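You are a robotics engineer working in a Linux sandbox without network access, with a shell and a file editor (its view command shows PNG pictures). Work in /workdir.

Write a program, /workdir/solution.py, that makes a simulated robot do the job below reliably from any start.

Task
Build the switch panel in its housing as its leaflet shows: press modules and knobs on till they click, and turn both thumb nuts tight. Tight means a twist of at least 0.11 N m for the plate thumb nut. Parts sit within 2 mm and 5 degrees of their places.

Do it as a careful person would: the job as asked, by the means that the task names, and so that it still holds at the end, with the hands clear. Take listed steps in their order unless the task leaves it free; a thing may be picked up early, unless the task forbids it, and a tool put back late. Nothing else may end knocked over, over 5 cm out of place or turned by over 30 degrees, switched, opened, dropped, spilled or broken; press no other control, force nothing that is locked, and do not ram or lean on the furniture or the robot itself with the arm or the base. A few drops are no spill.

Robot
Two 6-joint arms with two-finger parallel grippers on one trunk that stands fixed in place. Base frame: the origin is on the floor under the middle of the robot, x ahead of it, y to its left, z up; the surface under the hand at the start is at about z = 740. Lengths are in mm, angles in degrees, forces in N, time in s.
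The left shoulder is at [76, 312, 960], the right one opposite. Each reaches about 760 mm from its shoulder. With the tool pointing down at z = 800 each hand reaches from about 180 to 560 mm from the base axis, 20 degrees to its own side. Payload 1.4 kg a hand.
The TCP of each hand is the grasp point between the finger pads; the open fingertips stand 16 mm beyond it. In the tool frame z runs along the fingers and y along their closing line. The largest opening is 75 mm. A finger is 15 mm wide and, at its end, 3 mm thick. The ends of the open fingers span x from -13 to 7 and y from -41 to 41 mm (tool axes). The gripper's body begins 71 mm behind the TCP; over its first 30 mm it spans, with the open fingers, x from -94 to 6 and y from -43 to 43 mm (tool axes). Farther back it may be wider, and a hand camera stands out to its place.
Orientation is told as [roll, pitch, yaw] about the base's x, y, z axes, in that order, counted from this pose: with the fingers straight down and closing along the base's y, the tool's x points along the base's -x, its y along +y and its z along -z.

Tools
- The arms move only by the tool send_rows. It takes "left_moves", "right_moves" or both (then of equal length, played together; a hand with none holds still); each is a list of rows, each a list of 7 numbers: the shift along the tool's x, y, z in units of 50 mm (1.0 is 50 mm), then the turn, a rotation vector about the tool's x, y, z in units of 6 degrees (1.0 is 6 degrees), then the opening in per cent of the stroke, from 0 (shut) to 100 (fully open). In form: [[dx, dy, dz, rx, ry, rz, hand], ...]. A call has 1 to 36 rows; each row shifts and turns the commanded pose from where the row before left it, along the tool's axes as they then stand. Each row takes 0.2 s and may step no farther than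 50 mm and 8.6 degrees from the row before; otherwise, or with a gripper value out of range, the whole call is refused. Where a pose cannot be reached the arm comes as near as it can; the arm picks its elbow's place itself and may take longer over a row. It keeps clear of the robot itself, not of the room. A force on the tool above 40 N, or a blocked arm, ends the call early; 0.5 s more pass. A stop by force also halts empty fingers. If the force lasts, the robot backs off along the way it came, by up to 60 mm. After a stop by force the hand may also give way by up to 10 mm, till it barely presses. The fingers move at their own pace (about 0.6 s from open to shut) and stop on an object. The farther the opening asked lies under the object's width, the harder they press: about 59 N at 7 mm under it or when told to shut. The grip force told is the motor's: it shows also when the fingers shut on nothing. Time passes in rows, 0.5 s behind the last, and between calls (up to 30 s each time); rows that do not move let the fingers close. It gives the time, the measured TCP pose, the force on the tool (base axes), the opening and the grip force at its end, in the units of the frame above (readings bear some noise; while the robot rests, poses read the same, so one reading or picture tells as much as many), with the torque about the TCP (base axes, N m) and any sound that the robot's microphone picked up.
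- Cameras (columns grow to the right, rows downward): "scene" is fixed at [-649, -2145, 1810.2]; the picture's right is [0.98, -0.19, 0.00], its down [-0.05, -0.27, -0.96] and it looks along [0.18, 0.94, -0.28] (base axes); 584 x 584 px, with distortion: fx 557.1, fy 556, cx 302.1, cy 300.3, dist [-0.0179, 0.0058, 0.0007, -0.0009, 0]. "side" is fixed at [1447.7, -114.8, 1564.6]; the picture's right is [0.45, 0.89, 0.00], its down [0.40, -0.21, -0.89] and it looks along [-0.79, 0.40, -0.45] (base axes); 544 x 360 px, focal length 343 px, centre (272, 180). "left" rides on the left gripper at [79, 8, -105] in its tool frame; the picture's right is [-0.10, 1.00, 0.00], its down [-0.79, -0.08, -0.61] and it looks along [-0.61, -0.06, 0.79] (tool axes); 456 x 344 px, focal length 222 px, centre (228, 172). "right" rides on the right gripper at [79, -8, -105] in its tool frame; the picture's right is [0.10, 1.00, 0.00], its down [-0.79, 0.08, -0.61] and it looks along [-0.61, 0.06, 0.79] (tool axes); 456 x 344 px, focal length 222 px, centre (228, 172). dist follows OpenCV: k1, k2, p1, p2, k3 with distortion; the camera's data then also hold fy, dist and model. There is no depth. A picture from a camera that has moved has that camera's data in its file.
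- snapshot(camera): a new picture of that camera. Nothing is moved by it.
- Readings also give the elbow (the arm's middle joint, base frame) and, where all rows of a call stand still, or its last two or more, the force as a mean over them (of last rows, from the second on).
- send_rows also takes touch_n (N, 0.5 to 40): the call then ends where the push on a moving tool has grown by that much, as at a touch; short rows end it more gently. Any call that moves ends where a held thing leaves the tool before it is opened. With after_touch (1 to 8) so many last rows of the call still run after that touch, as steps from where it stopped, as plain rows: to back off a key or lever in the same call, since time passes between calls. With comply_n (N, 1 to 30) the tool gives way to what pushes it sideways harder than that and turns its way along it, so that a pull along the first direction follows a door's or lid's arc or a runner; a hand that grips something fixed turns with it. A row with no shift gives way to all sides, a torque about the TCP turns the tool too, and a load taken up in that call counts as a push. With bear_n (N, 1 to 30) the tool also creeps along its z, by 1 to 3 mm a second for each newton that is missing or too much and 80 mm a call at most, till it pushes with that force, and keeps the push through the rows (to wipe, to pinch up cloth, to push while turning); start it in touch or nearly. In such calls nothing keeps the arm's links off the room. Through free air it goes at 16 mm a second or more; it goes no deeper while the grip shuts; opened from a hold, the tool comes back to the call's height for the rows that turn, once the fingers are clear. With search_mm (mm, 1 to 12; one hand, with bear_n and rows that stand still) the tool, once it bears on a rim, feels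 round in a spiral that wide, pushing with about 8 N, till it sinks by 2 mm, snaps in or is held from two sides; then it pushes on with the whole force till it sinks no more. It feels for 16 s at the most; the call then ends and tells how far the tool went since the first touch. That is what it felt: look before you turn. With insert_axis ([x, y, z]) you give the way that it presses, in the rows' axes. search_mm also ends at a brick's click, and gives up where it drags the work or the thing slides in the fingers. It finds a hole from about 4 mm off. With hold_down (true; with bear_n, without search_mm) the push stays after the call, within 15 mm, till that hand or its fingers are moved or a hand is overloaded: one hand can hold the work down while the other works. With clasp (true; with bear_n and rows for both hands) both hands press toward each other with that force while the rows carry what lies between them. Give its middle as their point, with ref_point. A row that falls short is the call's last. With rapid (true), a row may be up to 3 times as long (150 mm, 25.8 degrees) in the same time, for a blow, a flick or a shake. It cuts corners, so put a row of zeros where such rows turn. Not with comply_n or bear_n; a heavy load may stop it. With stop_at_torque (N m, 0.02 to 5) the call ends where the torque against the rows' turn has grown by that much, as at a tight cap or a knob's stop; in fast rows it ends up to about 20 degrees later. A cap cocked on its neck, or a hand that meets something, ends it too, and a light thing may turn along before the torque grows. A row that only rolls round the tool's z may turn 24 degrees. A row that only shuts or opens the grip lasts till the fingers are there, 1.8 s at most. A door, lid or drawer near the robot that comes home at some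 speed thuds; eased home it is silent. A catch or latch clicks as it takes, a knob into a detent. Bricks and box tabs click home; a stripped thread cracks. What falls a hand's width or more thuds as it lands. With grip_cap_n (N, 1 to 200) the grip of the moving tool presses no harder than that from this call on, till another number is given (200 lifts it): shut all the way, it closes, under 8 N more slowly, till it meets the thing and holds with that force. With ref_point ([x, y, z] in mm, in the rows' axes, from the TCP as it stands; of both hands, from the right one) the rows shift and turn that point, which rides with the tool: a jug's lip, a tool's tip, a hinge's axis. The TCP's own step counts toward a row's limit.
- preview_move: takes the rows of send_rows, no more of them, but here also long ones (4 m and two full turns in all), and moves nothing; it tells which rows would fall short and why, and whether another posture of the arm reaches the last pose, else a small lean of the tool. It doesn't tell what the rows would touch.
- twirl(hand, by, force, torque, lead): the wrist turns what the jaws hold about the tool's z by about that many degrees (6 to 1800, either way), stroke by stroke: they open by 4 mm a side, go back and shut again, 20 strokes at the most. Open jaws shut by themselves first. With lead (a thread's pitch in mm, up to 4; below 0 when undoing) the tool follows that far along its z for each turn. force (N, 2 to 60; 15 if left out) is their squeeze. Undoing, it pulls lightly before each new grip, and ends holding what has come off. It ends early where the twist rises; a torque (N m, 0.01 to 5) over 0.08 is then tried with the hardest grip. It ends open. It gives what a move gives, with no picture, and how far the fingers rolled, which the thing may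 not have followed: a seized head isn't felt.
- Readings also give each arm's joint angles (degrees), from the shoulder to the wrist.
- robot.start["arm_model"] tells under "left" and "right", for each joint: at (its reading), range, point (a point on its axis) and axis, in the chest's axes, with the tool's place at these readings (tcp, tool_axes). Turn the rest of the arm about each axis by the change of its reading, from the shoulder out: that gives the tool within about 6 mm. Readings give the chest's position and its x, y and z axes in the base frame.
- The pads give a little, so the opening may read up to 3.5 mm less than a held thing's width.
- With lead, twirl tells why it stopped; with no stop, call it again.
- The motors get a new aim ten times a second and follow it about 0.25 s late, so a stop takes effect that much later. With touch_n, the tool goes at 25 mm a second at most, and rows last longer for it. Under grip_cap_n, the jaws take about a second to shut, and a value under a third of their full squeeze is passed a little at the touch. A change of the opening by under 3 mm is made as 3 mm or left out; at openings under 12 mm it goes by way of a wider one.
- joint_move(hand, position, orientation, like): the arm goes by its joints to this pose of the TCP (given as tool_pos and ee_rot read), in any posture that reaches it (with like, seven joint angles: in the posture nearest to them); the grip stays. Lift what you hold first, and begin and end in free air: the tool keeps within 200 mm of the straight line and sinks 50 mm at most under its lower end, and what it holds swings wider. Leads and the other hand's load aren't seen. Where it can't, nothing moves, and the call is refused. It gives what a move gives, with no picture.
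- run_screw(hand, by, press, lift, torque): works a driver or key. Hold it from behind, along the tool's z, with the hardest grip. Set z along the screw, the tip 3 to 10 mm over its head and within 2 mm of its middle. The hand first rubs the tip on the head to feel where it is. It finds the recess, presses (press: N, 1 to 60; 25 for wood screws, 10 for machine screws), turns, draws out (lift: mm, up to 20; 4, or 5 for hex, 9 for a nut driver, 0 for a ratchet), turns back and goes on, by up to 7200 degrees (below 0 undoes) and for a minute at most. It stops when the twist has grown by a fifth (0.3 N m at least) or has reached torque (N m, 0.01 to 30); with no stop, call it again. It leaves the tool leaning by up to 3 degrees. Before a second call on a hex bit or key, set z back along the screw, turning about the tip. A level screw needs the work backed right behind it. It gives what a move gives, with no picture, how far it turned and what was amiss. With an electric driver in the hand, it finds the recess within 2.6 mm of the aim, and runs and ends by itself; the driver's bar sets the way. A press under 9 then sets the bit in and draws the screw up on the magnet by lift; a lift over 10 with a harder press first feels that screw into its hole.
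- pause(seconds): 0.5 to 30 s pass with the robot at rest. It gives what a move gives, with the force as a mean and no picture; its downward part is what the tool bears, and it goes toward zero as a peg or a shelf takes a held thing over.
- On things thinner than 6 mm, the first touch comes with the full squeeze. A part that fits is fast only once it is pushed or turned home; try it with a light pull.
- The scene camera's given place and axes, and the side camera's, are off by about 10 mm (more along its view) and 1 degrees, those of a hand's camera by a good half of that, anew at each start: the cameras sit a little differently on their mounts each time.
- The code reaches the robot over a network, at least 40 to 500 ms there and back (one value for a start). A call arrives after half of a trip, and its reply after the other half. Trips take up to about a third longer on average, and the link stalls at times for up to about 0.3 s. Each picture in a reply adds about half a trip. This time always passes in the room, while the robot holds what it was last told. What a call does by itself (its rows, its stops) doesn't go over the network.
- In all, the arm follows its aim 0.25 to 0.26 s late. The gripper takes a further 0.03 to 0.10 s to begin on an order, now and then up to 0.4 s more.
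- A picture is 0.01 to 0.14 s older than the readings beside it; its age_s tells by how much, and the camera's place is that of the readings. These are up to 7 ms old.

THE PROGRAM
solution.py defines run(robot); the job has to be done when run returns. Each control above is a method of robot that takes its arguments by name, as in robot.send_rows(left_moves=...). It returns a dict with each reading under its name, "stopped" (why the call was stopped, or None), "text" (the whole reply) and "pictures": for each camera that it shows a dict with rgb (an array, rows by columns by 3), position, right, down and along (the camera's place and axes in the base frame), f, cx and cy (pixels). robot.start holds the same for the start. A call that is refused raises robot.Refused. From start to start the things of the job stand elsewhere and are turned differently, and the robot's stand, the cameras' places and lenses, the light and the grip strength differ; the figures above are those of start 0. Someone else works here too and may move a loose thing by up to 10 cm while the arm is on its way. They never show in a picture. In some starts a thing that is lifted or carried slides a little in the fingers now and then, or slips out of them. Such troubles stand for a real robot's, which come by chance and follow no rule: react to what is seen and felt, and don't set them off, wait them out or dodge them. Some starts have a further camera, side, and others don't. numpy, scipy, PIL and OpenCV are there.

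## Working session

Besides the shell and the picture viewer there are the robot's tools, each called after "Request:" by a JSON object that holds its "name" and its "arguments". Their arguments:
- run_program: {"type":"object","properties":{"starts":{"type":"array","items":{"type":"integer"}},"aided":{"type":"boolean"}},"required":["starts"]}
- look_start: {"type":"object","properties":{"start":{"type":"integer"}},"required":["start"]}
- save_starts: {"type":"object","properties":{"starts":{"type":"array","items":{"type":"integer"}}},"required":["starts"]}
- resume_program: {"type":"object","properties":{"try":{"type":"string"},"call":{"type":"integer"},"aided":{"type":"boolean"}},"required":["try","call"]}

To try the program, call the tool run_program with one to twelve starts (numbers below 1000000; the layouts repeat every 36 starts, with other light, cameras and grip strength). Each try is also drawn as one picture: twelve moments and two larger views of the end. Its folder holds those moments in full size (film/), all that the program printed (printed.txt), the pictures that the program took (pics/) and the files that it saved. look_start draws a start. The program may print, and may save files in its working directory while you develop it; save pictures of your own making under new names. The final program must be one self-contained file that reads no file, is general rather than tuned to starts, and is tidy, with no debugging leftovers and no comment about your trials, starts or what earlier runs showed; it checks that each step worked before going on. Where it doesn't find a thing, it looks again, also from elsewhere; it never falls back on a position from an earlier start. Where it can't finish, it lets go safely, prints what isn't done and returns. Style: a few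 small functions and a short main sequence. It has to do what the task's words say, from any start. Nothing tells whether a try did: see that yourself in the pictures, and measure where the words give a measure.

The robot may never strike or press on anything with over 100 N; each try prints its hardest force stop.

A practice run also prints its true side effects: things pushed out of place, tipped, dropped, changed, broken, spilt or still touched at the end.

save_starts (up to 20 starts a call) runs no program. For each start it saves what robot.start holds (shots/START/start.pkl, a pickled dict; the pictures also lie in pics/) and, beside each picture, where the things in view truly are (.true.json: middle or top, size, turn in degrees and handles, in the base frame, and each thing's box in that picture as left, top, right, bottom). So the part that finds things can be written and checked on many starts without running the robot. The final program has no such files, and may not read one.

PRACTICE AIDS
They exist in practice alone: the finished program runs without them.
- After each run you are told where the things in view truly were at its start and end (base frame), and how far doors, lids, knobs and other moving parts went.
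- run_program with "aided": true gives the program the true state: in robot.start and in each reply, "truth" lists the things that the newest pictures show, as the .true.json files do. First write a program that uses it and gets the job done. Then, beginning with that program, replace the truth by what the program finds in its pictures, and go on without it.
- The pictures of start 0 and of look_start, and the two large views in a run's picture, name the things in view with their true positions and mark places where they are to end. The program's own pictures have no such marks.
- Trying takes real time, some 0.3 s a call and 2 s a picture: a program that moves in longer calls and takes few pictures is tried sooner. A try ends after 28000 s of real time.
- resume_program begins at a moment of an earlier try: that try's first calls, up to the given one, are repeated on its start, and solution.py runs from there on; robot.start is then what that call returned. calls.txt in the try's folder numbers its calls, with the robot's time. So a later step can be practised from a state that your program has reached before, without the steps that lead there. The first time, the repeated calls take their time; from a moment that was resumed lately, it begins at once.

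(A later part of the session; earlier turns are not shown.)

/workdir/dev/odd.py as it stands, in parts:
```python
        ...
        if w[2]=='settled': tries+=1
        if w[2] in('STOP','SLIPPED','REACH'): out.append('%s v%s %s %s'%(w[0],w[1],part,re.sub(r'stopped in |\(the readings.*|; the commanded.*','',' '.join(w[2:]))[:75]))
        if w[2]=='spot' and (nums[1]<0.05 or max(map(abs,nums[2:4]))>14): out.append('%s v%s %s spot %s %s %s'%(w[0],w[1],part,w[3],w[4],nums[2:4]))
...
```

Request:
{"name": "run_program", "arguments": {"starts": [1015,1016,1018], "aided": true}}

```text
start 1015: the program ran to its end; ended at 848 s after 460 calls; force stops 0; side effects: none; picture: runs/038_start1015/film.png
truly, at the start (base frame, mm): brass cover plate middle [590.0, -185.0, 760.0], turned -90.0 degrees; black dimmer module middle [543.0, 224.0, 764.0], turned -87.0 degrees; white switch module middle [369.0, 218.0, 760.0], turned -100.0 degrees; blue dimmer module middle [383.0, 112.0, 764.0], turned -76.0 degrees; red switch module middle [695.0, 259.0, 760.0], turned -73.0 degrees; yellow dimmer module middle [470.0, 172.0, 764.0], turned -129.0 degrees; green switch module middle [584.0, 169.0, 760.0], turned -81.0 degrees; plate thumb nut middle [421.0, -18.0, 755.0], turned -81.0 degrees; plate thumb nut middle [425.0, -58.0, 755.0], turned -90.0 degrees; black dimmer knob middle [425.0, -110.0, 756.0], turned -90.0 degrees; blue dimmer knob middle [425.0, -162.0, 756.0], turned -90.0 degrees; yellow dimmer knob middle [431.0, -226.0, 756.0], turned -82.0 degrees; water pipe leaflet middle [420.0, 696.0, 873.0], turned 180.0 degrees
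truly, at the end (base frame, mm): brass cover plate middle [590.0, -185.0, 760.0], turned -90.0 degrees; black dimmer module middle [594.0, 61.0, 783.0], turned -90.0 degrees; white switch module middle [594.0, 30.0, 779.0], turned -90.0 degrees; blue dimmer module middle [594.0, -1.0, 783.0], turned 90.0 degrees; red switch module middle [671.0, 156.0, 763.0], turned -81.0 degrees; yellow dimmer module middle [526.0, 30.0, 783.0], turned -90.0 degrees; green switch module middle [526.0, -2.0, 779.0], turned 90.0 degrees; plate thumb nut middle [421.0, -18.0, 755.0], turned -81.0 degrees; plate thumb nut middle [425.0, -58.0, 755.0], turned -90.0 degrees; black dimmer knob middle [425.0, -110.0, 756.0], turned -90.0 degrees; blue dimmer knob middle [425.0, -162.0, 756.0], turned -90.0 degrees; yellow dimmer knob middle [431.0, -226.0, 756.0], turned -82.0 degrees; copper lock lever middle [415.0, -530.0, 757.0], turned -90.0 degrees; black lock lever middle [470.0, -530.0, 757.0], turned -90.0 degrees; brass lock lever middle [525.0, -530.0, 757.0], turned -90.0 degrees; dead bolt middle [600.0, -506.0, 748.0], turned -90.0 degrees

start 1016: the program ran to its end; ended at 602 s after 293 calls; force stops 0; side effects: none; picture: runs/038_start1016/film.png
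truly, at the start (base frame, mm): brass cover plate middle [590.0, -185.0, 760.0], turned -90.0 degrees; black dimmer module middle [603.0, 240.0, 764.0], turned -61.0 degrees; white switch module middle [389.0, 275.0, 760.0], turned -108.0 degrees; blue dimmer module middle [459.0, 118.0, 764.0], turned -62.0 degrees; red switch module middle [630.0, 336.0, 760.0], turned -112.0 degrees; yellow dimmer module middle [562.0, 153.0, 764.0], turned -105.0 degrees; green switch module middle [453.0, 209.0, 760.0], turned -100.0 degrees; plate thumb nut middle [427.0, -20.0, 755.0], turned -90.0 degrees; plate thumb nut middle [433.0, -66.0, 755.0], turned -93.0 degrees; black dimmer knob middle [425.0, -110.0, 756.0], turned -90.0 degrees; blue dimmer knob middle [420.0, -175.0, 756.0], turned -92.0 degrees; yellow dimmer knob middle [425.0, -214.0, 756.0], turned -90.0 degrees; water pipe leaflet middle [420.0, 696.0, 873.0], turned 180.0 degrees
truly, at the end (base frame, mm): brass cover plate middle [590.0, -185.0, 760.0], turned -90.0 degrees; black dimmer module middle [615.0, 157.0, 753.0], turned -83.0 degrees; white switch module middle [594.0, 30.0, 779.0], turned 90.0 degrees; blue dimmer module middle [594.0, -1.0, 783.0], turned -90.0 degrees; red switch module middle [630.0, 336.0, 760.0], turned -112.0 degrees; yellow dimmer module middle [560.0, 149.0, 764.0], turned -114.0 degrees; green switch module middle [453.0, 209.0, 760.0], turned -100.0 degrees; plate thumb nut middle [427.0, -20.0, 755.0], turned -90.0 degrees; plate thumb nut middle [433.0, -66.0, 755.0], turned -93.0 degrees; black dimmer knob middle [425.0, -110.0, 756.0], turned -90.0 degrees; blue dimmer knob middle [420.0, -175.0, 756.0], turned -92.0 degrees; yellow dimmer knob middle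 [425.0, -214.0, 756.0], turned -90.0 degrees; copper lock lever middle [415.0, -530.0, 757.0], turned -90.0 degrees; black lock lever middle [470.0, -530.0, 757.0], turned -90.0 degrees; brass lock lever middle [525.0, -530.0, 757.0], turned -90.0 degrees; dead bolt middle [600.0, -506.0, 748.0], turned -90.0 degrees

start 1018: the program ran to its end; ended at 1330 s after 749 calls; force stops 2, the hardest at 40 N; side effects: none; picture: runs/038_start1018/film.png
truly, at the start (base frame, mm): brass cover plate middle [590.0, -185.0, 760.0], turned -90.0 degrees; black dimmer module middle [597.0, 219.0, 764.0], turned -78.0 degrees; white switch module middle [481.0, 294.0, 760.0], turned -65.0 degrees; blue dimmer module middle [401.0, 112.0, 764.0], turned -60.0 degrees; red switch module middle [554.0, 325.0, 760.0], turned -93.0 degrees; yellow dimmer module middle [516.0, 145.0, 764.0], turned -65.0 degrees; green switch module middle [489.0, 210.0, 760.0], turned -72.0 degrees; plate thumb nut middle [425.0, -6.0, 755.0], turned -90.0 degrees; plate thumb nut middle [421.0, -43.0, 755.0], turned -91.0 degrees; black dimmer knob middle [423.0, -94.0, 756.0], turned -87.0 degrees; blue dimmer knob middle [420.0, -147.0, 756.0], turned -87.0 degrees; yellow dimmer knob middle [425.0, -214.0, 756.0], turned -90.0 degrees; water pipe leaflet middle [420.0, 696.0, 873.0], turned 180.0 degrees
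truly, at the end (base frame, mm): brass cover plate middle [590.0, -185.0, 760.0], turned -90.0 degrees; black dimmer module middle [594.0, 61.0, 783.0], turned -90.0 degrees; white switch module middle [594.0, 30.0, 779.0], turned -90.0 degrees; blue dimmer module middle [594.0, -1.0, 783.0], turned -90.0 degrees; red switch module middle [554.0, 325.0, 760.0], turned -93.0 degrees; yellow dimmer module middle [521.0, 139.0, 764.0], turned -59.0 degrees; green switch module middle [479.0, 160.0, 753.0], turned -83.0 degrees; plate thumb nut middle [425.0, -6.0, 755.0], turned -90.0 degrees; plate thumb nut middle [421.0, -43.0, 755.0], turned -91.0 degrees; black dimmer knob middle [423.0, -94.0, 756.0], turned -87.0 degrees; blue dimmer knob middle [420.0, -147.0, 756.0], turned -87.0 degrees; yellow dimmer knob middle [425.0, -214.0, 756.0], turned -90.0 degrees; copper lock lever middle [415.0, -530.0, 757.0], turned -90.0 degrees; black lock lever middle [470.0, -530.0, 757.0], turned -90.0 degrees; brass lock lever middle [525.0, -530.0, 757.0], turned -90.0 degrees; dead bolt middle [600.0, -506.0, 748.0], turned -90.0 degrees
```

```bash
cd /workdir; for r in 1015 1016 1018; do echo == $r; awk '/DROPPED/{p=1} p' runs/038_start$r/notes.txt | grep -E "DROPPED|FAILED|STOP|righting|SLI|spot [0-9]+ -" | cut -c1-130 | sed 's/module//; s/stopped in //; s/; the commanded.*\[/ [/' | head -36; done
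```

```text
== 1015
  90  18 DROPPED blue  0.04 [-179.4 85.5 102.5] [([370.0, 131.0, 753.0], -96.0, 85, [738.0, 769.0]), ([425.0, -162.0, 756.0]
  97  19 righting left 44 85.00 -6.69 lean 10.00 -> [381.7 356.7 751.3] 85.00 100.00
 139  22 righting left 44 85.00 -79.67 lean 50.00 -> [357.2 352.4 741. ] 5.00 -80.00
 274  33 DROPPED white  0.19 [-158.3 130.6 99.9] [([408.0, 183.0, 760.0], -98.0, 0, [740.0, 781.0])]
 359  42 DROPPED black  0.02 [-21.9 201.6 102.8] [([541.0, 221.0, 764.0], -85.0, 0, [740.0, 789.0]), ([425.0, -110.0, 756.0]
 472  55 DROPPED green  0.07 [-1. 111.3 102.8] [([555.0, 158.0, 753.0], 161.0, 85, [738.0, 768.0])]
 475  56 righting left 44 85.12 69.99 lean 10.00 -> [345.7 275. 751.3] 85.00 85.00
 516  59 righting left 44 85.14 84.40 lean 30.00 -> [372. 272.7 740. ] 0.00 85.00
 645  70 DROPPED yellow  0.10 [-106.1 124.2 107.4] [([469.0, 158.0, 764.0], -125.0, 0, [740.0, 789.0]), ([431.0, -226.0, 756
 752  82 DROPPED red  0.28 [90.6 171.5 100.6] [([671.0, 156.0, 763.0], -81.0, 126, [731.0, 794.0])]
 812  97 righting left 23 82.11 13.49 lean 40.00 -> [347.2 249.3 760.4] 82.20 -10.00
 818  98 righting left 23 179.90 8.70 lean 55.00 -> [375.1 244.4 766.2] 95.00 -10.00
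 842 101 FAILED the red  lies where no hand can take it
== 1016
 124  21 DROPPED blue  0.03 [-86.1 55.2 108.2] [([443.0, 125.0, 753.0], 177.0, 85, [738.0, 769.0]), ([420.0, -175.0, 756.0],
 131  22 righting left 44 85.00 85.95 lean 10.00 -> [337.2 374. 751.3] 85.00 105.00
 172  25 righting left 44 85.00 -73.65 lean 30.00 -> [362.6 380.8 740. ] 0.00 -75.00
 322  36 DROPPED white  0.08 [-156.5 227. 94.1] [([389.0, 55.0, 753.0], -39.0, 85, [738.0, 768.0])]
 339  40 righting left 44 85.16 48.79 lean 10.00 -> [347.5 299.8 751.3] 85.00 90.00
 386  43 righting left 44 85.22 -89.56 lean 30.00 -> [373.3 299.8 740. ] 0.00 -90.00
 523  54 DROPPED black  0.22 [15.7 178. 97.4] [([615.0, 157.0, 753.0], -83.0, 85, [738.0, 769.0]), ([425.0, -110.0, 756.0], 
 597  67 FAILED the black  lies where no hand can take it
== 1018
 127  22 DROPPED blue  0.21 [-133.2 66.8 92.8] [([436.0, 82.0, 764.0], -62.0, 0, [740.0, 789.0]), ([420.0, -147.0, 756.0], -
 169  27 SLID 0.72 0.84 [-3.4 0.3 4. -1.3 1.2 -0.1]
 176  28 SLID 0.67 0.86 [8.7 -0.4 -1.3 0.2 -5.5 -0.1]
 223  28 STOP row 7 (right hand): the force on the tool passed its limit at 40 N (the readings are from after the [-7.4
 226  28 STOP row 10 (right hand): the force on the tool passed its limit at 40 N (the readings are from after th [-4.9
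 260  32 SLID 0.69 0.82 [2.8 -0. 0.9 0.1 -4.7 -0. ]
 362  36 DROPPED white  0.21 [-64. 186.5 99.1] [([452.0, 412.0, 760.0], -43.0, 0, [740.0, 781.0])]
 387  41 spot 0 -0.19 [0.6 -0.8 0. 0. 0. -0.1] 0.00
 411  45 spot 0 -0.23 [0.5 -0.2 -0.7 0. 0. 0.2] 0.00
 429  48 spot 30 -0.00 [1.1 1.1 -0.5 0. -0. 0.3] 0.00
 436  49 righting left 23 0.00 45.96 lean 10.00 -> [428.6 398.7 740. ] 0.00 15.00
 581  60 DROPPED black  0.00 [27.8 158.2 107.6] [([590.0, 215.0, 764.0], -79.0, 0, [740.0, 789.0]), ([423.0, -94.0, 756.0], 
 661  68 spot 65 -0.06 [4.5 -12.4 -0.9 0. 0.4 -19. ] 0.37
 721  83 spot 65 -0.02 [14.5 5.1 -6.3 -0. -0. 8.9] 0.37
 766  96 righting left 23 0.37 -4.71 lean 10.00 -> [440.2 266.6 740. ] 0.00 -5.00
 776  98 spot 30 -0.01 [1. 0.5 -1.5 0. 0. -0.4] 0.37
 821 111 righting left 23 0.37 69.47 lean 10.00 -> [440.2 266.6 740. ] 0.00 -5.00
 830 112 spot 65 -0.02 [-3.8 -1.6 -1.3 0. -0. -0.4] 0.37
 876 125 righting left 23 0.37 -5.37 lean 10.00 -> [440.2 266.6 740. ] 0.00 -5.00
 893 128 spot 0 -0.14 [3.7 5. 1.7 -0. 0. 1.3] 0.37
 939 141 righting left 23 0.37 -6.82 lean 10.00 -> [440.2 266.6 740. ] 0.00 -5.00
 962 144 spot 0 -0.05 [4.2 -1.3 1.7 0. 0. -15.4] 0.37
1008 157 righting left 23 0.37 74.23 lean 15.00 -> [442. 266.5 740. ] 0.00 175.00
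1018 158 spot 65 -0.07 [9.4 7. -0.2 -0. 0. 68.2] 0.37
1066 171 righting left 23 0.37 86.52 lean 10.00 -> [440.8 266.6 740. ] 0.00 175.00
1076 172 spot 65 -0.05 [5.3 4.5 -2. -0. 0. 82.1] 0.37
1088 175 righting left 23 0.37 -5.53 lean 10.00 -> [440.2 266.6 740. ] 0.00 -5.00
1119 178 spot 0 -0.04 [5.2 -1.5 -7.7 -0. 0. 5. ] 0.37
1166 191 righting left 23 0.37 0.93 lean 10.00 -> [440.2 266.6 740. ] 0.00 -5.00
1202 194 spot 0 -0.00 [-6.2 2.5 -2.4 -0. -0. 5.1] 0.37
1249 207 righting left 23 0.37 -89.83 lean 20.00 -> [443.1 266.4 740. ] 0.00 -5.00
1261 208 righting left 23 0.37 -173.84 lean 10.00 -> [440.2 266.6 740. ] 0.00 175.00
1268 209 spot 65 -0.01 [3.2 -7.3 -0. 0. 0. 0.4] 0.37
1313 222 righting left 23 0.37 -83.13 lean 10.00 -> [440.8 266.6 740. ] 0.00 -5.00
1322 223 spot 65 -0.03 [10.5 -2.7 -7. -0. -0. -83.4] 0.37
1324 223 FAILED the green  could not be picked up
```

```bash
cd /workdir; ls; ls src dev; wc -l src/*.py; cat src/a_geom.py src/b_edges.py src/c_view.py
```

```text
dev
pics
runs
shots
solution.py
src
start0
tools_view.py
v
dev:
an1.py
an10.py
an11.py
an12.py
an13.py
an14.py
an2.py
an3.py
an4.py
an5.py
an6.py
an7.py
an8.py
an9.py
base0.py
brief.sh
build.sh
cal.pkl
cal.py
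data.py
e1.py
e10.py
e11.py
e12.py
e13.py
e14.py
e15.py
e16.py
e17.py
e18.py
e19.py
e2.py
e20.py
e21.py
e3.py
e4.py
e5.py
e6.py
e7.py
e8.py
e9.py
f.pkl
f1.py
fitdev.py
h7.pkl
hooks.py
k1.py
k10.py
k11.py
k12.py
k13.py
k14.py
k15.py
k16.py
k17.py
k18.py
k19.py
k2.py
k20.py
k21.py
k3.py
k4.py
k5.py
k6.py
k7.py
k8.py
k9.py
kin.py
last.py
lastsend.sh
lib.py
m1.py
m2.py
m3.py
m4.py
m7.pkl
odd.py
p7.pkl
r1.py
r2.py
resume.py
s1.py
s2.py
s3.py
src_old
src_v2
src_v3
src_v4
sub.py
t.py
truth.py
vv.py

src:
a_geom.py
b_edges.py
c_view.py
d_arm.py
e_find.py
f_parts.py
g_setup.py
h_handle.py
i_fit.py
   85 src/a_geom.py
   92 src/b_edges.py
  122 src/c_view.py
  218 src/d_arm.py
   63 src/e_find.py
  196 src/f_parts.py
   56 src/g_setup.py
  262 src/h_handle.py
  234 src/i_fit.py
 1328 total
"""Builds the switch panel: modules, cover plate, thumb nuts and knobs.

Lengths are in mm, angles in degrees, poses are 4 x 4 matrices in the base frame.
"""
import re
from collections import namedtuple

import cv2
import numpy as np
from numpy.linalg import inv, norm
from scipy.optimize import least_squares
from scipy.spatial.transform import Rotation

BENCH = 740.0
DOWN = np.diag([-1.0, 1.0, -1.0])


class Failed(Exception):
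    """A step that could not be finished."""


class Slipped(Exception):
    """The held part has left the fingers."""


# ---------------------------------------------------------------- geometry

def rot(vector):
    return Rotation.from_rotvec(np.radians(vector)).as_matrix()


def rotvec(R):
    return np.degrees(Rotation.from_matrix(R).as_rotvec())


def pose(p=(0, 0, 0), R=np.eye(3)):
    T = np.eye(4)
    T[:3, :3], T[:3, 3] = R, p
    return T


def upright(p, yaw=0.0):
    return pose(p, rot([0, 0, yaw]))


def hand_at(p, yaw=0.0, lean=0.0):
    """Tool pose whose fingers point down and forward by lean, closing level."""
    return pose(p, rot([0, 0, yaw]) @ rot([0, -lean, 0]) @ DOWN)


def moved(T, shift=(0, 0, 0), turn=(0, 0, 0)):
    """T shifted and turned on the spot, along and about the base axes."""
    return pose(T[:3, 3] + shift, rot(turn) @ T[:3, :3])


def gap(A, B):
    """The shift and turn that take B to A."""
    return np.r_[A[:3, 3] - B[:3, 3], rotvec(A[:3, :3] @ B[:3, :3].T)]


def apply(T, X):
    return np.asarray(X) @ T[:3, :3].T + T[:3, 3]


def yaw_of(T):
    return np.degrees(np.arctan2(-T[0, 1], T[1, 1]))


def tilt_of(T):
    return np.degrees(np.arccos(np.clip(T[2, 2], -1, 1)))


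def twin(T, like):
    """Of the two poses that a part with half-turn symmetry has at T, the one more like the other pose."""
    return min(T, T @ upright((0, 0, 0), 180), key=lambda A: norm(gap(A, like)[3:]))


def grid(*axes):
    return np.stack(np.meshgrid(*axes, indexing="ij"), -1).reshape(-1, len(axes))


def span(reach, step):
    return np.arange(-(reach // step), reach // step + 1) * step


# ---------------------------------------------------------------- edge models
# An edge model has one row a sample: point, tangent, and which side is brighter (0: either).

def line(a, b, side=0, n=5, margin=0.15):
    a, b = np.array(a, float), np.array(b, float)
    t = np.linspace(margin, 1 - margin, n)[:, None]
    return np.c_[a + (b - a) * t, np.tile((b - a) / norm(b - a), (n, 1)), np.full(n, side)]


def rectangle(x, y, length, width, z, side=0, n=5):
    c = [(x + i * length / 2, y + j * width / 2, z) for i, j in ((1, 1), (-1, 1), (-1, -1), (1, -1))]
    return np.vstack([line(c[i - 1], c[i], side, n) for i in range(4)])


def circle(x, y, radius, z, side=0, n=16):
    a = np.arange(n) * 2 * np.pi / n
    return np.c_[x + radius * np.cos(a), y + radius * np.sin(a), np.full(n, z),
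                 -np.sin(a), np.cos(a), 0 * a, np.full(n, side)]


def in_sight(eye, X, boxes):
    """Which points no box (x, y, length, width, bottom, top) hides from the eye."""
    seen, ray = np.ones(len(X), bool), eye - X + 1e-9
    for x, y, length, width, z0, z1 in boxes:
        a = (np.array([x - length / 2, y - width / 2, z0]) + 0.05 - X) / ray
        b = (np.array([x + length / 2, y + width / 2, z1]) - 0.05 - X) / ray
        seen &= np.maximum(np.minimum(a, b).max(1), 0) >= np.maximum(a, b).min(1)
    return seen


def corners(box):
    x, y, length, width, z0, z1 = box
    return grid([x - length / 2, x + length / 2], [y - width / 2, y + width / 2], [z0, z1])


def box_edges(box):
    x, y, length, width, z0, z1 = box
    posts = [line((x + i * length / 2, y + j * width / 2, z0), (x + i * length / 2, y + j * width / 2, z1), 0, 4, 0.25)
             for i in (-1, 1) for j in (-1, 1)]
    return np.vstack([rectangle(x, y, length, width, z, 0, 6) for z in (z0, z1)] + posts)


def drum_edges(eye, radius, z0, z1, fillet=0.0, n=32):
    """What shows of a drum on the z axis: its rims (a rounded top only in outline) and its two flanks."""
    top, foot = circle(0, 0, radius - fillet, z1 - fillet, 0, n), circle(0, 0, radius, z0, 0, n)
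    out = foot[:, :3] * [1, 1, 0] / radius
    facing, over = out @ eye - radius, eye[2] - z1
    up = np.arctan2(np.abs(facing), abs(over))[:, None]
    top[:, :3] += fillet * (out * np.cos(up) + np.sin(up) * [0, 0, 1])
    near, far = facing > 0.12 * norm(eye[:2]), facing < -0.12 * norm(eye[:2])
    edges = [top[far | near & (fillet < 1) if over > 0 else near], foot[near | far & (eye[2] < z0)]]
    for s in (-1, 1):
        a = np.arctan2(eye[1], eye[0]) + s * np.arccos(min(radius / norm(eye[:2]), 1))
        x, y = radius * np.cos(a), radius * np.sin(a)
        edges.append(line((x, y, z0), (x, y, z1 - fillet), 0, int(0.65 * (z1 - fillet - z0)) + 1, 0.12))
    return np.vstack(edges)


def past_drum(eye, edges, radius, z0, z1):
    """The samples that such a drum does not hide from the eye."""
    ray = eye - edges[:, :3]
    X = edges[:, None, :3] + np.arange(1, 25)[:, None] * (ray / norm(ray, axis=1)[:, None])[:, None]
    return edges[~((norm(X[..., :2], axis=2) < radius) & (X[..., 2] > z0) & (X[..., 2] < z1)).any(1)]


FINGER = np.array([(5.42, 2.62, 15.39), (5.33, 7.53, -11.91), (5.44, 23.76, -51.05), (4.76, -0.04, 15.12),
                   (-5.68, -0.05, 15.02), (-18.71, 0.05, 1.11), (-47.85, 2.05, -31.16)])


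def finger_corners(width, side):
    return (FINGER + [0, width / 2, 0]) * [1, side, 1]


def hand_points(width):
    """Points all over the fingers, the gripper's body and the camera, in the tool's frame."""
    X = [grid(np.linspace(-96, 8, 8), span(45, 15), [-70, -100]), grid([70, 90], span(30, 15), [-96]),
         grid([60, 90], span(15, 15), [-120]), [(110, 0, -150)]]
    for s in (1, -1):
        c = finger_corners(width + 4, s)
        X += [line(c[i], c[j], 0, 7, 0)[:, :3] for i, j in ((0, 1), (1, 2), (4, 5), (5, 6), (2, 6))]
    return np.vstack(X)


def finger_edges(width):
    out = []
    for s in (1, -1):
        c = finger_corners(width, s)
        out += [line(c[i], c[j], -s, n) for i, j, n in ((0, 1, 6), (1, 2, 10), (4, 3, 4), (5, 4, 6), (6, 5, 6))]
        out.append(line(c[3], c[0], -s, 3, 0.4))
    return np.vstack(out)


# ---------------------------------------------------------------- pictures

class View:
    """One picture of a hand camera, with the true pose of that camera."""

    def __init__(self, picture, cam, mount=None, width=None):
        self.rgb = np.float32(picture["rgb"])
        self.f, self.centre = picture["f"], np.array([picture["cx"], picture["cy"]])
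        self.size = np.array(self.rgb.shape[1::-1])
        self.cam = cam
        self.hidden = np.zeros(self.rgb.shape[:2], np.uint8)
        if mount is not None:
            self.hide_gripper(cam @ inv(mount), width)
        self.log, self.light = np.log(self.rgb + 25) * 60, (self.rgb / 255) ** 2.2

    def hide(self, X):
        hull = cv2.convexHull(np.int32(np.clip(self.project(X), -3000, 3000) + 0.5))
        cv2.fillConvexPoly(self.hidden, hull, 1)
        cv2.polylines(self.hidden, [hull], True, 1, 4)

    def hide_boxes(self, T, boxes):
        for box in boxes:
            self.hide(apply(T, corners(box)))

    def hide_gripper(self, tool, width):
        for s in (1, -1):
            c = finger_corners(width, s)
            self.hide(apply(tool, c[[0, 1, 3, 4, 5]]))
            self.hide(apply(tool, np.vstack([c[[1, 2, 5, 6]], c[[2, 2, 6]] + [(0, 9 * s, -18), (-40, 9 * s, -18), (-20, 0, -30)]])))
        self.hide(apply(tool, grid([5, -95], [-46, 46], [-62, -90])))

    def project(self, X):
        Y = (X - self.cam[:3, 3]) @ self.cam[:3, :3]
        return Y[..., :2] / np.maximum(Y[..., 2:], 1) * self.f + self.centre

    def on_level(self, uv, z):
        """Where the rays through these pixels meet the level z."""
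        uv = np.asarray(uv, float)
        ray = np.concatenate([(uv - self.centre) / self.f, np.ones_like(uv[..., :1])], -1) @ self.cam[:3, :3].T
        return self.cam[:3, 3] + ray * (z - self.cam[2, 3]) / np.minimum(ray[..., 2:], -1e-3)

    def pixels(self, uv):
        i = np.int32(np.clip(uv + 0.5, 0, self.size - 1))
        return i[..., 1], i[..., 0]

    def shows(self, uv):
        return (uv > 2).all(-1) & (uv < self.size - 3).all(-1) & (self.hidden[self.pixels(uv)] == 0)

    def outline(self, T, edges):
        """Pixels, tangents and normals of an edge model at the pose T."""
        uv = self.project(apply(T, edges[:, :3]))
        t = self.project(apply(T, edges[:, :3] + 0.1 * edges[:, 3:6])) - uv
        t /= norm(t, axis=1)[:, None] + 1e-12
        return uv, t, np.c_[-t[:, 1], t[:, 0]]

    def edges_of(self, T, model):
        return model(apply(inv(T), self.cam[:3, 3]))

    def sweep(self, T, model, shifts, yaws=(0,), blur=1.3, keep=1):
        """The shifts and yaws of T that lay the model on the strongest edges, best first."""
        smooth = cv2.GaussianBlur(self.log, (0, 0), blur)
        gx, gy = (cv2.Sobel(smooth, cv2.CV_32F, *d, scale=blur / 8) for d in ((1, 0), (0, 1)))
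        found = []
        for yaw in yaws:
            A = moved(T, turn=(0, 0, yaw))
            edges = self.edges_of(A, model)[::2]
            n = self.outline(A, edges)[2]
            scores = []
            for part in np.array_split(shifts, len(shifts) // 4000 + 1):
                uv = self.project(apply(A, edges[:, :3]) + part[:, None])
                i = self.pixels(uv)
                g = gx[i] * n[:, :1] + gy[i] * n[:, 1:]
                g = np.where(edges[:, 6], g.mean(-1) * edges[:, 6], norm(g, axis=-1) / 1.7)
                scores.append((np.tanh(g / 7) * self.shows(uv)).mean(1))
            scores = np.concatenate(scores)
            for _ in range(keep):
                k = scores.argmax()
                found.append((scores[k], moved(A, shifts[k])))
                scores[norm(shifts - shifts[k], axis=1) < 8] = -1
        return [A for _, A in sorted(found, key=lambda f: -f[0])[:keep]]

    def match(self, T, edges, reach):
        """For each sample, the picture's edge within reach across it, and whether there is one."""
        uv, t, n = self.outline(T, edges)
        s = span(reach + 1, 0.5)
        profile = 0
        for along in (-1, 0, 1):
            at = np.float32((uv + along * t)[:, None] + s[:, None] * n[:, None])
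            profile = profile + cv2.remap(self.light, at, None, cv2.INTER_CUBIC, borderMode=cv2.BORDER_REPLICATE) / 3
        g, s = (profile[:, 2:] - profile[:, :-2]) / (profile.mean(1, keepdims=True) + 0.02), s[1:-1]
        g = np.where(edges[:, 6:], g.mean(2) * edges[:, 6:], norm(g, axis=2) / 1.7)
        a, b, c = g[:, :-2], g[:, 1:-1], g[:, 2:]
        peak = (b >= a) & (b >= c) & (b > 0.05)
        k = np.arange(len(g)), np.argmax(peak * b * np.exp(-0.5 * (s[1:-1] / reach) ** 2), 1)
        offset = s[1:-1][k[1]] + 0.25 * (a[k] - c[k]) / np.minimum(a[k] - 2 * b[k] + c[k], -1e-6)
        shown = self.shows(uv)
        return n, np.where(peak[k] & shown, offset, np.nan), shown

    def fit(self, T, model, spread, reaches=(4, 3, 2, 2, 1.5), prior=None):
        """Refines T on the picture's edges, held to the prior by spread (mm, degrees).

        Returns the pose, the share of shown samples that lie on an edge, and their number.
        """
        prior, weight = T if prior is None else prior, 1 / np.square(spread)
        for reach in reaches:
            edges = self.edges_of(T, model)
            n, offset, shown = self.match(T, edges, reach)
            ok = ~np.isnan(offset)
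            X, offset = edges[ok, :3], offset[ok]
            uv = self.project(apply(T, X))
            J = np.array([((self.project(apply(moved(T, d[:3], d[3:]), X)) - uv) * n[ok]).sum(1)
                          for d in np.eye(6) * 0.01]).T / 0.01
            step = np.zeros(6)
            for _ in range(8):
                w = 1 / (1 + ((offset - J @ step) / (reach / 4)) ** 2) / 0.6 ** 2
                step = np.linalg.solve(J.T @ (J * w[:, None]) + np.diag(weight),
                                       J.T @ (w * offset) + weight * gap(prior, T))
            T = moved(T, step[:3], step[3:])
        hits = int((np.abs(offset - J @ step) < 0.7).sum())
        return T, hits / max(shown.sum(), 1), hits
```

```bash
cd /workdir; cat src/d_arm.py src/e_find.py
```

```text
# ---------------------------------------------------------------- arms

class Arm:
    """One arm, steered in joint space so that friction and softness can be allowed for."""

    JOINTS = [0, 1, 3, 4, 5, 6]
    STIFFNESS = np.array([80, 80, 80, 10, 10, 10]) * 1000 * np.pi / 180    # N mm a degree
    PLAY = np.array([0.17, 0, 0, 0, 0.1, 0.08])
    SCATTER = np.array([0.12, 0.2, 0.45, 0.22, 0.14, 0.08])

    def __init__(self, robot, side):
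        start = robot.start
        model, chest = start["arm_model"][side], pose(start["chest position"], np.transpose(start["chest axes"]))
        self.robot, self.side = robot, side
        self.zero, self.limits = np.array(model["at"])[self.JOINTS], np.array(model["range"])[self.JOINTS]
        self.points = apply(chest, model["point"])[self.JOINTS]
        self.axes = (model["axis"] @ chest[:3, :3].T)[self.JOINTS]
        self.axes /= norm(self.axes, axis=1)[:, None]
        self.home = chest @ pose(model["tcp"], Rotation.from_matrix(np.transpose(model["tool_axes"])).as_matrix())
        self.offset, self.link = np.zeros(6), self.zero.copy()
        self.band, self.centre = np.array([0.33, 1.3, 0.6, 0.7, 0.65, 0.6]), np.zeros(6)
        self.heading, self.grip, self.heard = np.zeros(6), 100.0, set()
        self.housing, self.held, self.weight, self.bumps = None, None, 0, 0
        self.read(start)
        self.aim, self.command = self.q.copy(), self.read_pose
        self.told_mount = self.mount = inv(self.read_pose) @ self.camera_pose(start["pictures"][side])

    @staticmethod
    def camera_pose(picture):
        return pose(picture["position"], np.transpose([picture["right"], picture["down"], picture["along"]]))

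    def chain(self, q, at=(0, 0, 0)):
        """Tool pose at the joint angles q, and the Jacobian of its point `at` (per degree)."""
        M, axes, points = np.eye(4), [], []
        for axis, point, R in zip(self.axes, self.points, rot(self.axes * (q - self.zero)[:, None])):
            axes.append(M[:3, :3] @ axis)
            points.append(apply(M, point))
            M = M @ pose(point - R @ point, R)
        T = M @ self.home
        return T, np.vstack([np.radians(np.cross(axes, apply(T, at) - points)).T, np.transpose(axes)])

    def solve(self, T, q, elbow=0):
        """Joint angles near q, the elbow bent that much at least, for the tool pose T, and their miss."""
        weight = np.array([1, 1, 1, 3, 3, 3])
        for _ in range(40):
            F, J = self.chain(q)
            e, J = gap(T, F) * weight, J * weight[:, None]
            if norm(e) < 0.02:
                break
            step = np.linalg.solve(J.T @ J + 0.01 * np.eye(6), J.T @ e)
            q = np.clip(q + step * min(1, 15 / np.abs(step).max()), *self.limits.T)
            q[2] = max(q[2], elbow)
        return q, norm(e)

    def reaches(self, T, elbow=28):
        q, short = self.solve(T, self.zero, elbow)
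        return short < 0.1 and (np.abs((q - self.offset)[:, None] - self.limits) > 5).all()

    def read(self, reply):
        def get(name):
            return np.array(reply[f"{self.side}_{name}"], float)
        R = Rotation.from_euler("xyz", get("ee_rot"), degrees=True).as_matrix() @ DOWN
        self.read_pose = pose(get("tool_pos"), R)
        self.width, self.force, self.moment = float(get("grip_width")), get("wrist_force"), get("moment")
        self.reply = reply
        self.heard.update(re.findall(r"\w+", " ".join(re.findall(r"heard: (.*)", reply["text"]))))
        self.place(self.read_pose, get("joint angles")[self.JOINTS])

    def place(self, read_pose, near):
        self.q = self.solve(read_pose, near)[0]
        self.link = np.clip(self.link, self.q - self.PLAY, self.q + self.PLAY)

    @property
    def angles(self):
        return self.link + self.offset

    @property
    def pose(self):
        return self.chain(self.angles)[0]

    def look(self):
        picture = self.robot.snapshot(camera=self.side)["pictures"][self.side]
        self.place(self.camera_pose(picture) @ inv(self.told_mount), self.q)
        return View(picture, self.pose @ self.mount, self.mount, self.width)

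    def send(self, aims, rest=2, step=16, **options):
        """Plays a list of joint aims as rows no longer than step."""
        rows, aims = [], list(aims)
        while aims:
            T = self.chain(aims[0])[0]
            D = inv(self.command) @ T
            row = np.r_[D[:3, 3] / 50, rotvec(D[:3, :3]) / 6]
            if norm(row[:3]) > step / 50 or norm(row[3:]) > 1.38:
                aims.insert(0, (self.aim + aims[0]) / 2)
            else:
                rows.append([*map(float, row), self.grip])
                self.aim, self.command = aims.pop(0), T
        rows += [[0.0] * 6 + [self.grip]] * rest
        for k in range(0, len(rows), 36):
            self.read(self.robot.send_rows(**{f"{self.side}_moves": rows[k:k + 36]}, **options))
            if self.reply["stopped"]:
                self.aim, self.command = self.q.copy(), self.read_pose
                if self.held is not None and "left the tool" in self.reply["stopped"]:
                    raise Slipped
                self.bumps += "force" in self.reply["stopped"]
                if self.bumps > 4:
                    self.bumps = 0
                    raise Failed(f"the {self.side} hand keeps meeting something")
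                return False
            if "out of reach" in self.reply["text"]:
                self.anchor()
                return False
        return True

    def anchor(self):
        """Rows add up, so a stop leaves their sum unsure: this makes it exact again, in free air."""
        angles = Rotation.from_matrix(self.command[:3, :3] @ DOWN).as_euler("xyz", degrees=True)
        try:
            self.read(self.robot.joint_move(hand=self.side, position=self.command[:3, 3].tolist(),
                                            orientation=angles.tolist(), like=self.reply[f"{self.side}_joint angles"]))
        except self.robot.Refused:
            self.aim, self.command = self.q.copy(), self.read_pose

    def aim_for(self, angles, heading):
        """The aim that brings the joints to these true angles when they come this way."""
        lag = (self.centre + heading * self.band) * self.burden(angles) + heading * self.PLAY
        return angles - self.offset + lag + self.load(angles, (0, 0, self.weight))

    def burden(self, angles):
        """The factor on each joint's friction: the shoulder's grows with the reach."""
        reach = norm(self.chain(angles)[0][:2, 3] - self.points[0, :2])
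        return np.array([1, (reach + 130) / 630, 1, 1, 1, 1])

    def learn(self, stuck=0):
        """Updates the friction band of the joints that were just driven."""
        lag = (self.aim - self.q - self.load(self.q, (0, 0, self.weight))) / self.burden(self.q)
        miss = lag - self.centre - self.heading * (self.band - 0.25 * stuck)
        miss = np.clip(miss, -0.8, 0.8) * (np.abs(self.heading) > 0.9)
        self.centre = np.clip(self.centre + 0.22 * miss, -2, 2)
        self.band = np.clip(self.band + 0.18 * miss * self.heading, 0.1, 2)

    def move(self, *goals, step=35, turn=6, rest=4, push=None):
        """Moves the tool along straight lines through the goals; in touch, with a push (N) downward."""
        aims, A, q = [], self.pose, self.angles
        if norm(gap(goals[0], A)[3:]) > 100:
            goals = (hand_at((A[:3, 3] + goals[0][:3, 3]) / 2, 0, 10), *goals)
        for B in goals:
            d = gap(B, A)
            n = int(max(norm(d[:3]) / step, norm(d[3:]) / turn)) + 1
            for k in range(1, n + 1):
                new = self.solve(moved(A, d[:3] * k / n, d[3:] * k / n), q, 22)[0]
                self.heading = np.clip(self.heading + (new - q) / 0.15, -1, 1)
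                aims.append(self.aim_for(new, self.heading) + self.load(new, (0, 0, -(push or 0))))
                q = new
            A = B
        done = self.send(aims, rest, min(step + 20, 47))
        if done and push is None and rest > 1:
            self.learn()
        return done

    def jaws(self, width, **options):
        """Sets the opening (mm) and waits for the fingers."""
        self.grip = float(np.clip(width / 0.75, 0, 100))
        self.send([], 5, **options)

    def load(self, angles, force, at=(0, 0, 0), torque=(0, 0, 0)):
        """How far the aims must lie beyond the joints to exert this force (N) and torque (N mm)."""
        J = self.chain(angles, at)[1]
        return (np.degrees(J[:3]).T @ force + J[3:].T @ torque) / self.STIFFNESS

    def error(self, goal, at, landing):
        """How far the tool's point `at` is from the goal, and its Jacobian.

        For a landing, the errors are those left once the shoulder alone has made up the height.
        """
        T, J = self.chain(self.angles, at)
        shear = np.eye(6)
        if landing:
            shear[[0, 1, 3, 4, 5], 2] = -J[[0, 1, 3, 4, 5], 1] / J[2, 1]
        return shear @ gap(goal @ pose(at), T @ pose(at)), shear @ J

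    def nudge(self, e, J):
        """One correction of the error, by the few joints that promise to leave the least of it."""
        options = []
        for used in grid(*[(False, True)] * 6)[1:]:
            step = np.zeros(6)
            step[used] = np.linalg.lstsq(J[:, used], e, rcond=None)[0]
            left = e - J @ step
            cost = left @ left + 0.4 * np.sum((J * self.SCATTER * used) ** 2)
            options.append((cost + 100 * (np.abs(left).max() > 0.85), step))
        step = min(options, key=lambda o: o[0])[1]
        self.heading = np.where(step != 0, np.sign(step), 0.5 * np.sign(self.heading))
        before = self.q
        done = self.send([self.aim_for(self.angles + step, self.heading)], 3)
        if done:
            self.learn(np.abs(self.q - before) < 0.25 * np.abs(step))
        return done

    def settle(self, goal, tolerance=(1, 1, 2, 1.5, 2, 1.5), at=(0, 0, 0), height=0, tries=12):
        """Corrects until the tool's point `at` is at the goal, or that high over a landing on it."""
        for n in range(tries + 1):
            e, J = self.error(goal, at, height > 0)
            e[2] += height
            if (np.abs(e) < tolerance).all():
                return n
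            if n == tries or not self.nudge(e / tolerance, J / np.c_[list(tolerance)]):
                break
        return 99

    def land(self, goal, at, depth):
        """Lowers the tool's point by the shoulder alone, aiming this deep. Returns the aim."""
        e, J = self.error(goal, at, True)
        q, self.heading = self.angles, np.array([0.0, 1, 0, 0, 0, 0])
        q[1] += (e[2] - depth) / J[2, 1]
        self.send([self.aim_for(q, self.heading)], 2)
        return self.aim


# ---------------------------------------------------------------- finding things

def colour_mask(view, colour):
    """Pixels of that colour, judged against the bench so that light and colour cast drop out."""
    rgb = cv2.GaussianBlur(view.rgb, (0, 0), 0.7) + 4
    r, g, b = np.moveaxis(rgb, 2, 0)
    plain = (view.hidden == 0) & (g > r) & (g > 0.93 * b) & (g < 1.4 * r) & (g > 45)
    bench = np.median(rgb[plain], 0) if plain.sum() > 500 else np.array([100, 115, 105])
    r, g, b = np.moveaxis(rgb / bench * [0.88, 1, 0.91], 2, 0)
    top, low = np.maximum(np.maximum(r, g), b), np.minimum(np.minimum(r, g), b)
    mask = {"red": (r > 1.9 * g) & (r > 1.9 * b),
            "yellow": (g > 1.9 * b) & (r > g) & (r < 1.5 * g),
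            "green": (g > 1.5 * r) & (g > 1.25 * b),
            "blue": (b > 1.6 * r) & (b > 1.3 * g),
            "brass": (g > 1.3 * b) & (r > 1.05 * g),
            "steel": (top < 1.3 * low) & (r + b > 1.88 * g) & (top > 0.4),
            "white": (top < low * np.where(low > 1.05, 1.2, 1.08)) & (low > 0.7) & (r > 0.94 * g),
            "black": (top < 1.4 * low) & (top < np.where(r + b > 1.95 * g, 0.7, 0.45))}[colour]
    return mask & (view.hidden == 0)


def in_work_area(places):
    return (norm(places[:, :2], axis=1) < 950) & (np.abs(places[:, 1] - 40) < 450)


def blobs(view, mask, z, smallest, largest):
    """Places on the level z of the patches of the mask whose size (mm2) is in the range."""
    mask = cv2.morphologyEx(np.uint8(mask), cv2.MORPH_OPEN, np.ones((3, 3)))
    _, _, stats, centres = cv2.connectedComponentsWithStats(mask)
    places = view.on_level(centres[1:], z)
    areas = stats[1:, 4] * ((places - view.cam[:3, 3]) @ view.cam[:3, 2] / view.f) ** 2
    return places[(areas > smallest) & (areas < largest) & in_work_area(places)]


def dark_spots(view, z, radius):
    """Places on the level z that look like a dark hole of this radius, darker than all round it."""
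    grey = cv2.GaussianBlur(view.log.mean(2), (0, 0), 0.8)
    rows, columns = np.nonzero((grey == cv2.erode(grey, np.ones((5, 5)))) & (view.hidden == 0))
    places = view.on_level(np.c_[columns, rows], z)
    ring = grey[view.pixels(view.project(places[:, None] + circle(0, 0, 2.3 * radius, 0, n=12)[:, :3]))]
    depth = np.percentile(ring, 15, axis=1) - grey[rows, columns]
    return places[(depth > 15) & in_work_area(places) & (norm(places - view.cam[:3, 3], axis=1) < 350)]


def fill(view, mask, T, points):
    """Share of the shown points of a thing that lie in the mask."""
    uv = view.project(apply(T, points))
    shown = view.shows(uv)
    return mask[view.pixels(uv)][shown].mean() if shown.mean() > 0.3 else 0


def pin_down(view, guess, model, reach, yaws, spread, judge=lambda T: 1):
    """Searches round the guess, coarse then fine. Returns the best score (0 to 1) and pose."""
    pixel = norm(guess[:3, 3] - view.cam[:3, 3]) / view.f
    step, best = max(2 * pixel, 1.5), (0, guess)
    shifts = grid(*[span(r, step) for r in reach])
    for T in view.sweep(guess, model, shifts, yaws, 1.6, 4):
        T = view.sweep(T, model, grid(*[span(min(r, 1.5 * step), step / 2) for r in reach]), blur=1)[0]
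        T, share, hits = view.fit(T, model, spread, (3, 2, 2, 1.5), pose(guess[:3, 3], T[:3, :3]))
        best = max(best, (share * judge(T) * (hits > 20), T), key=lambda b: b[0])
    return best
```

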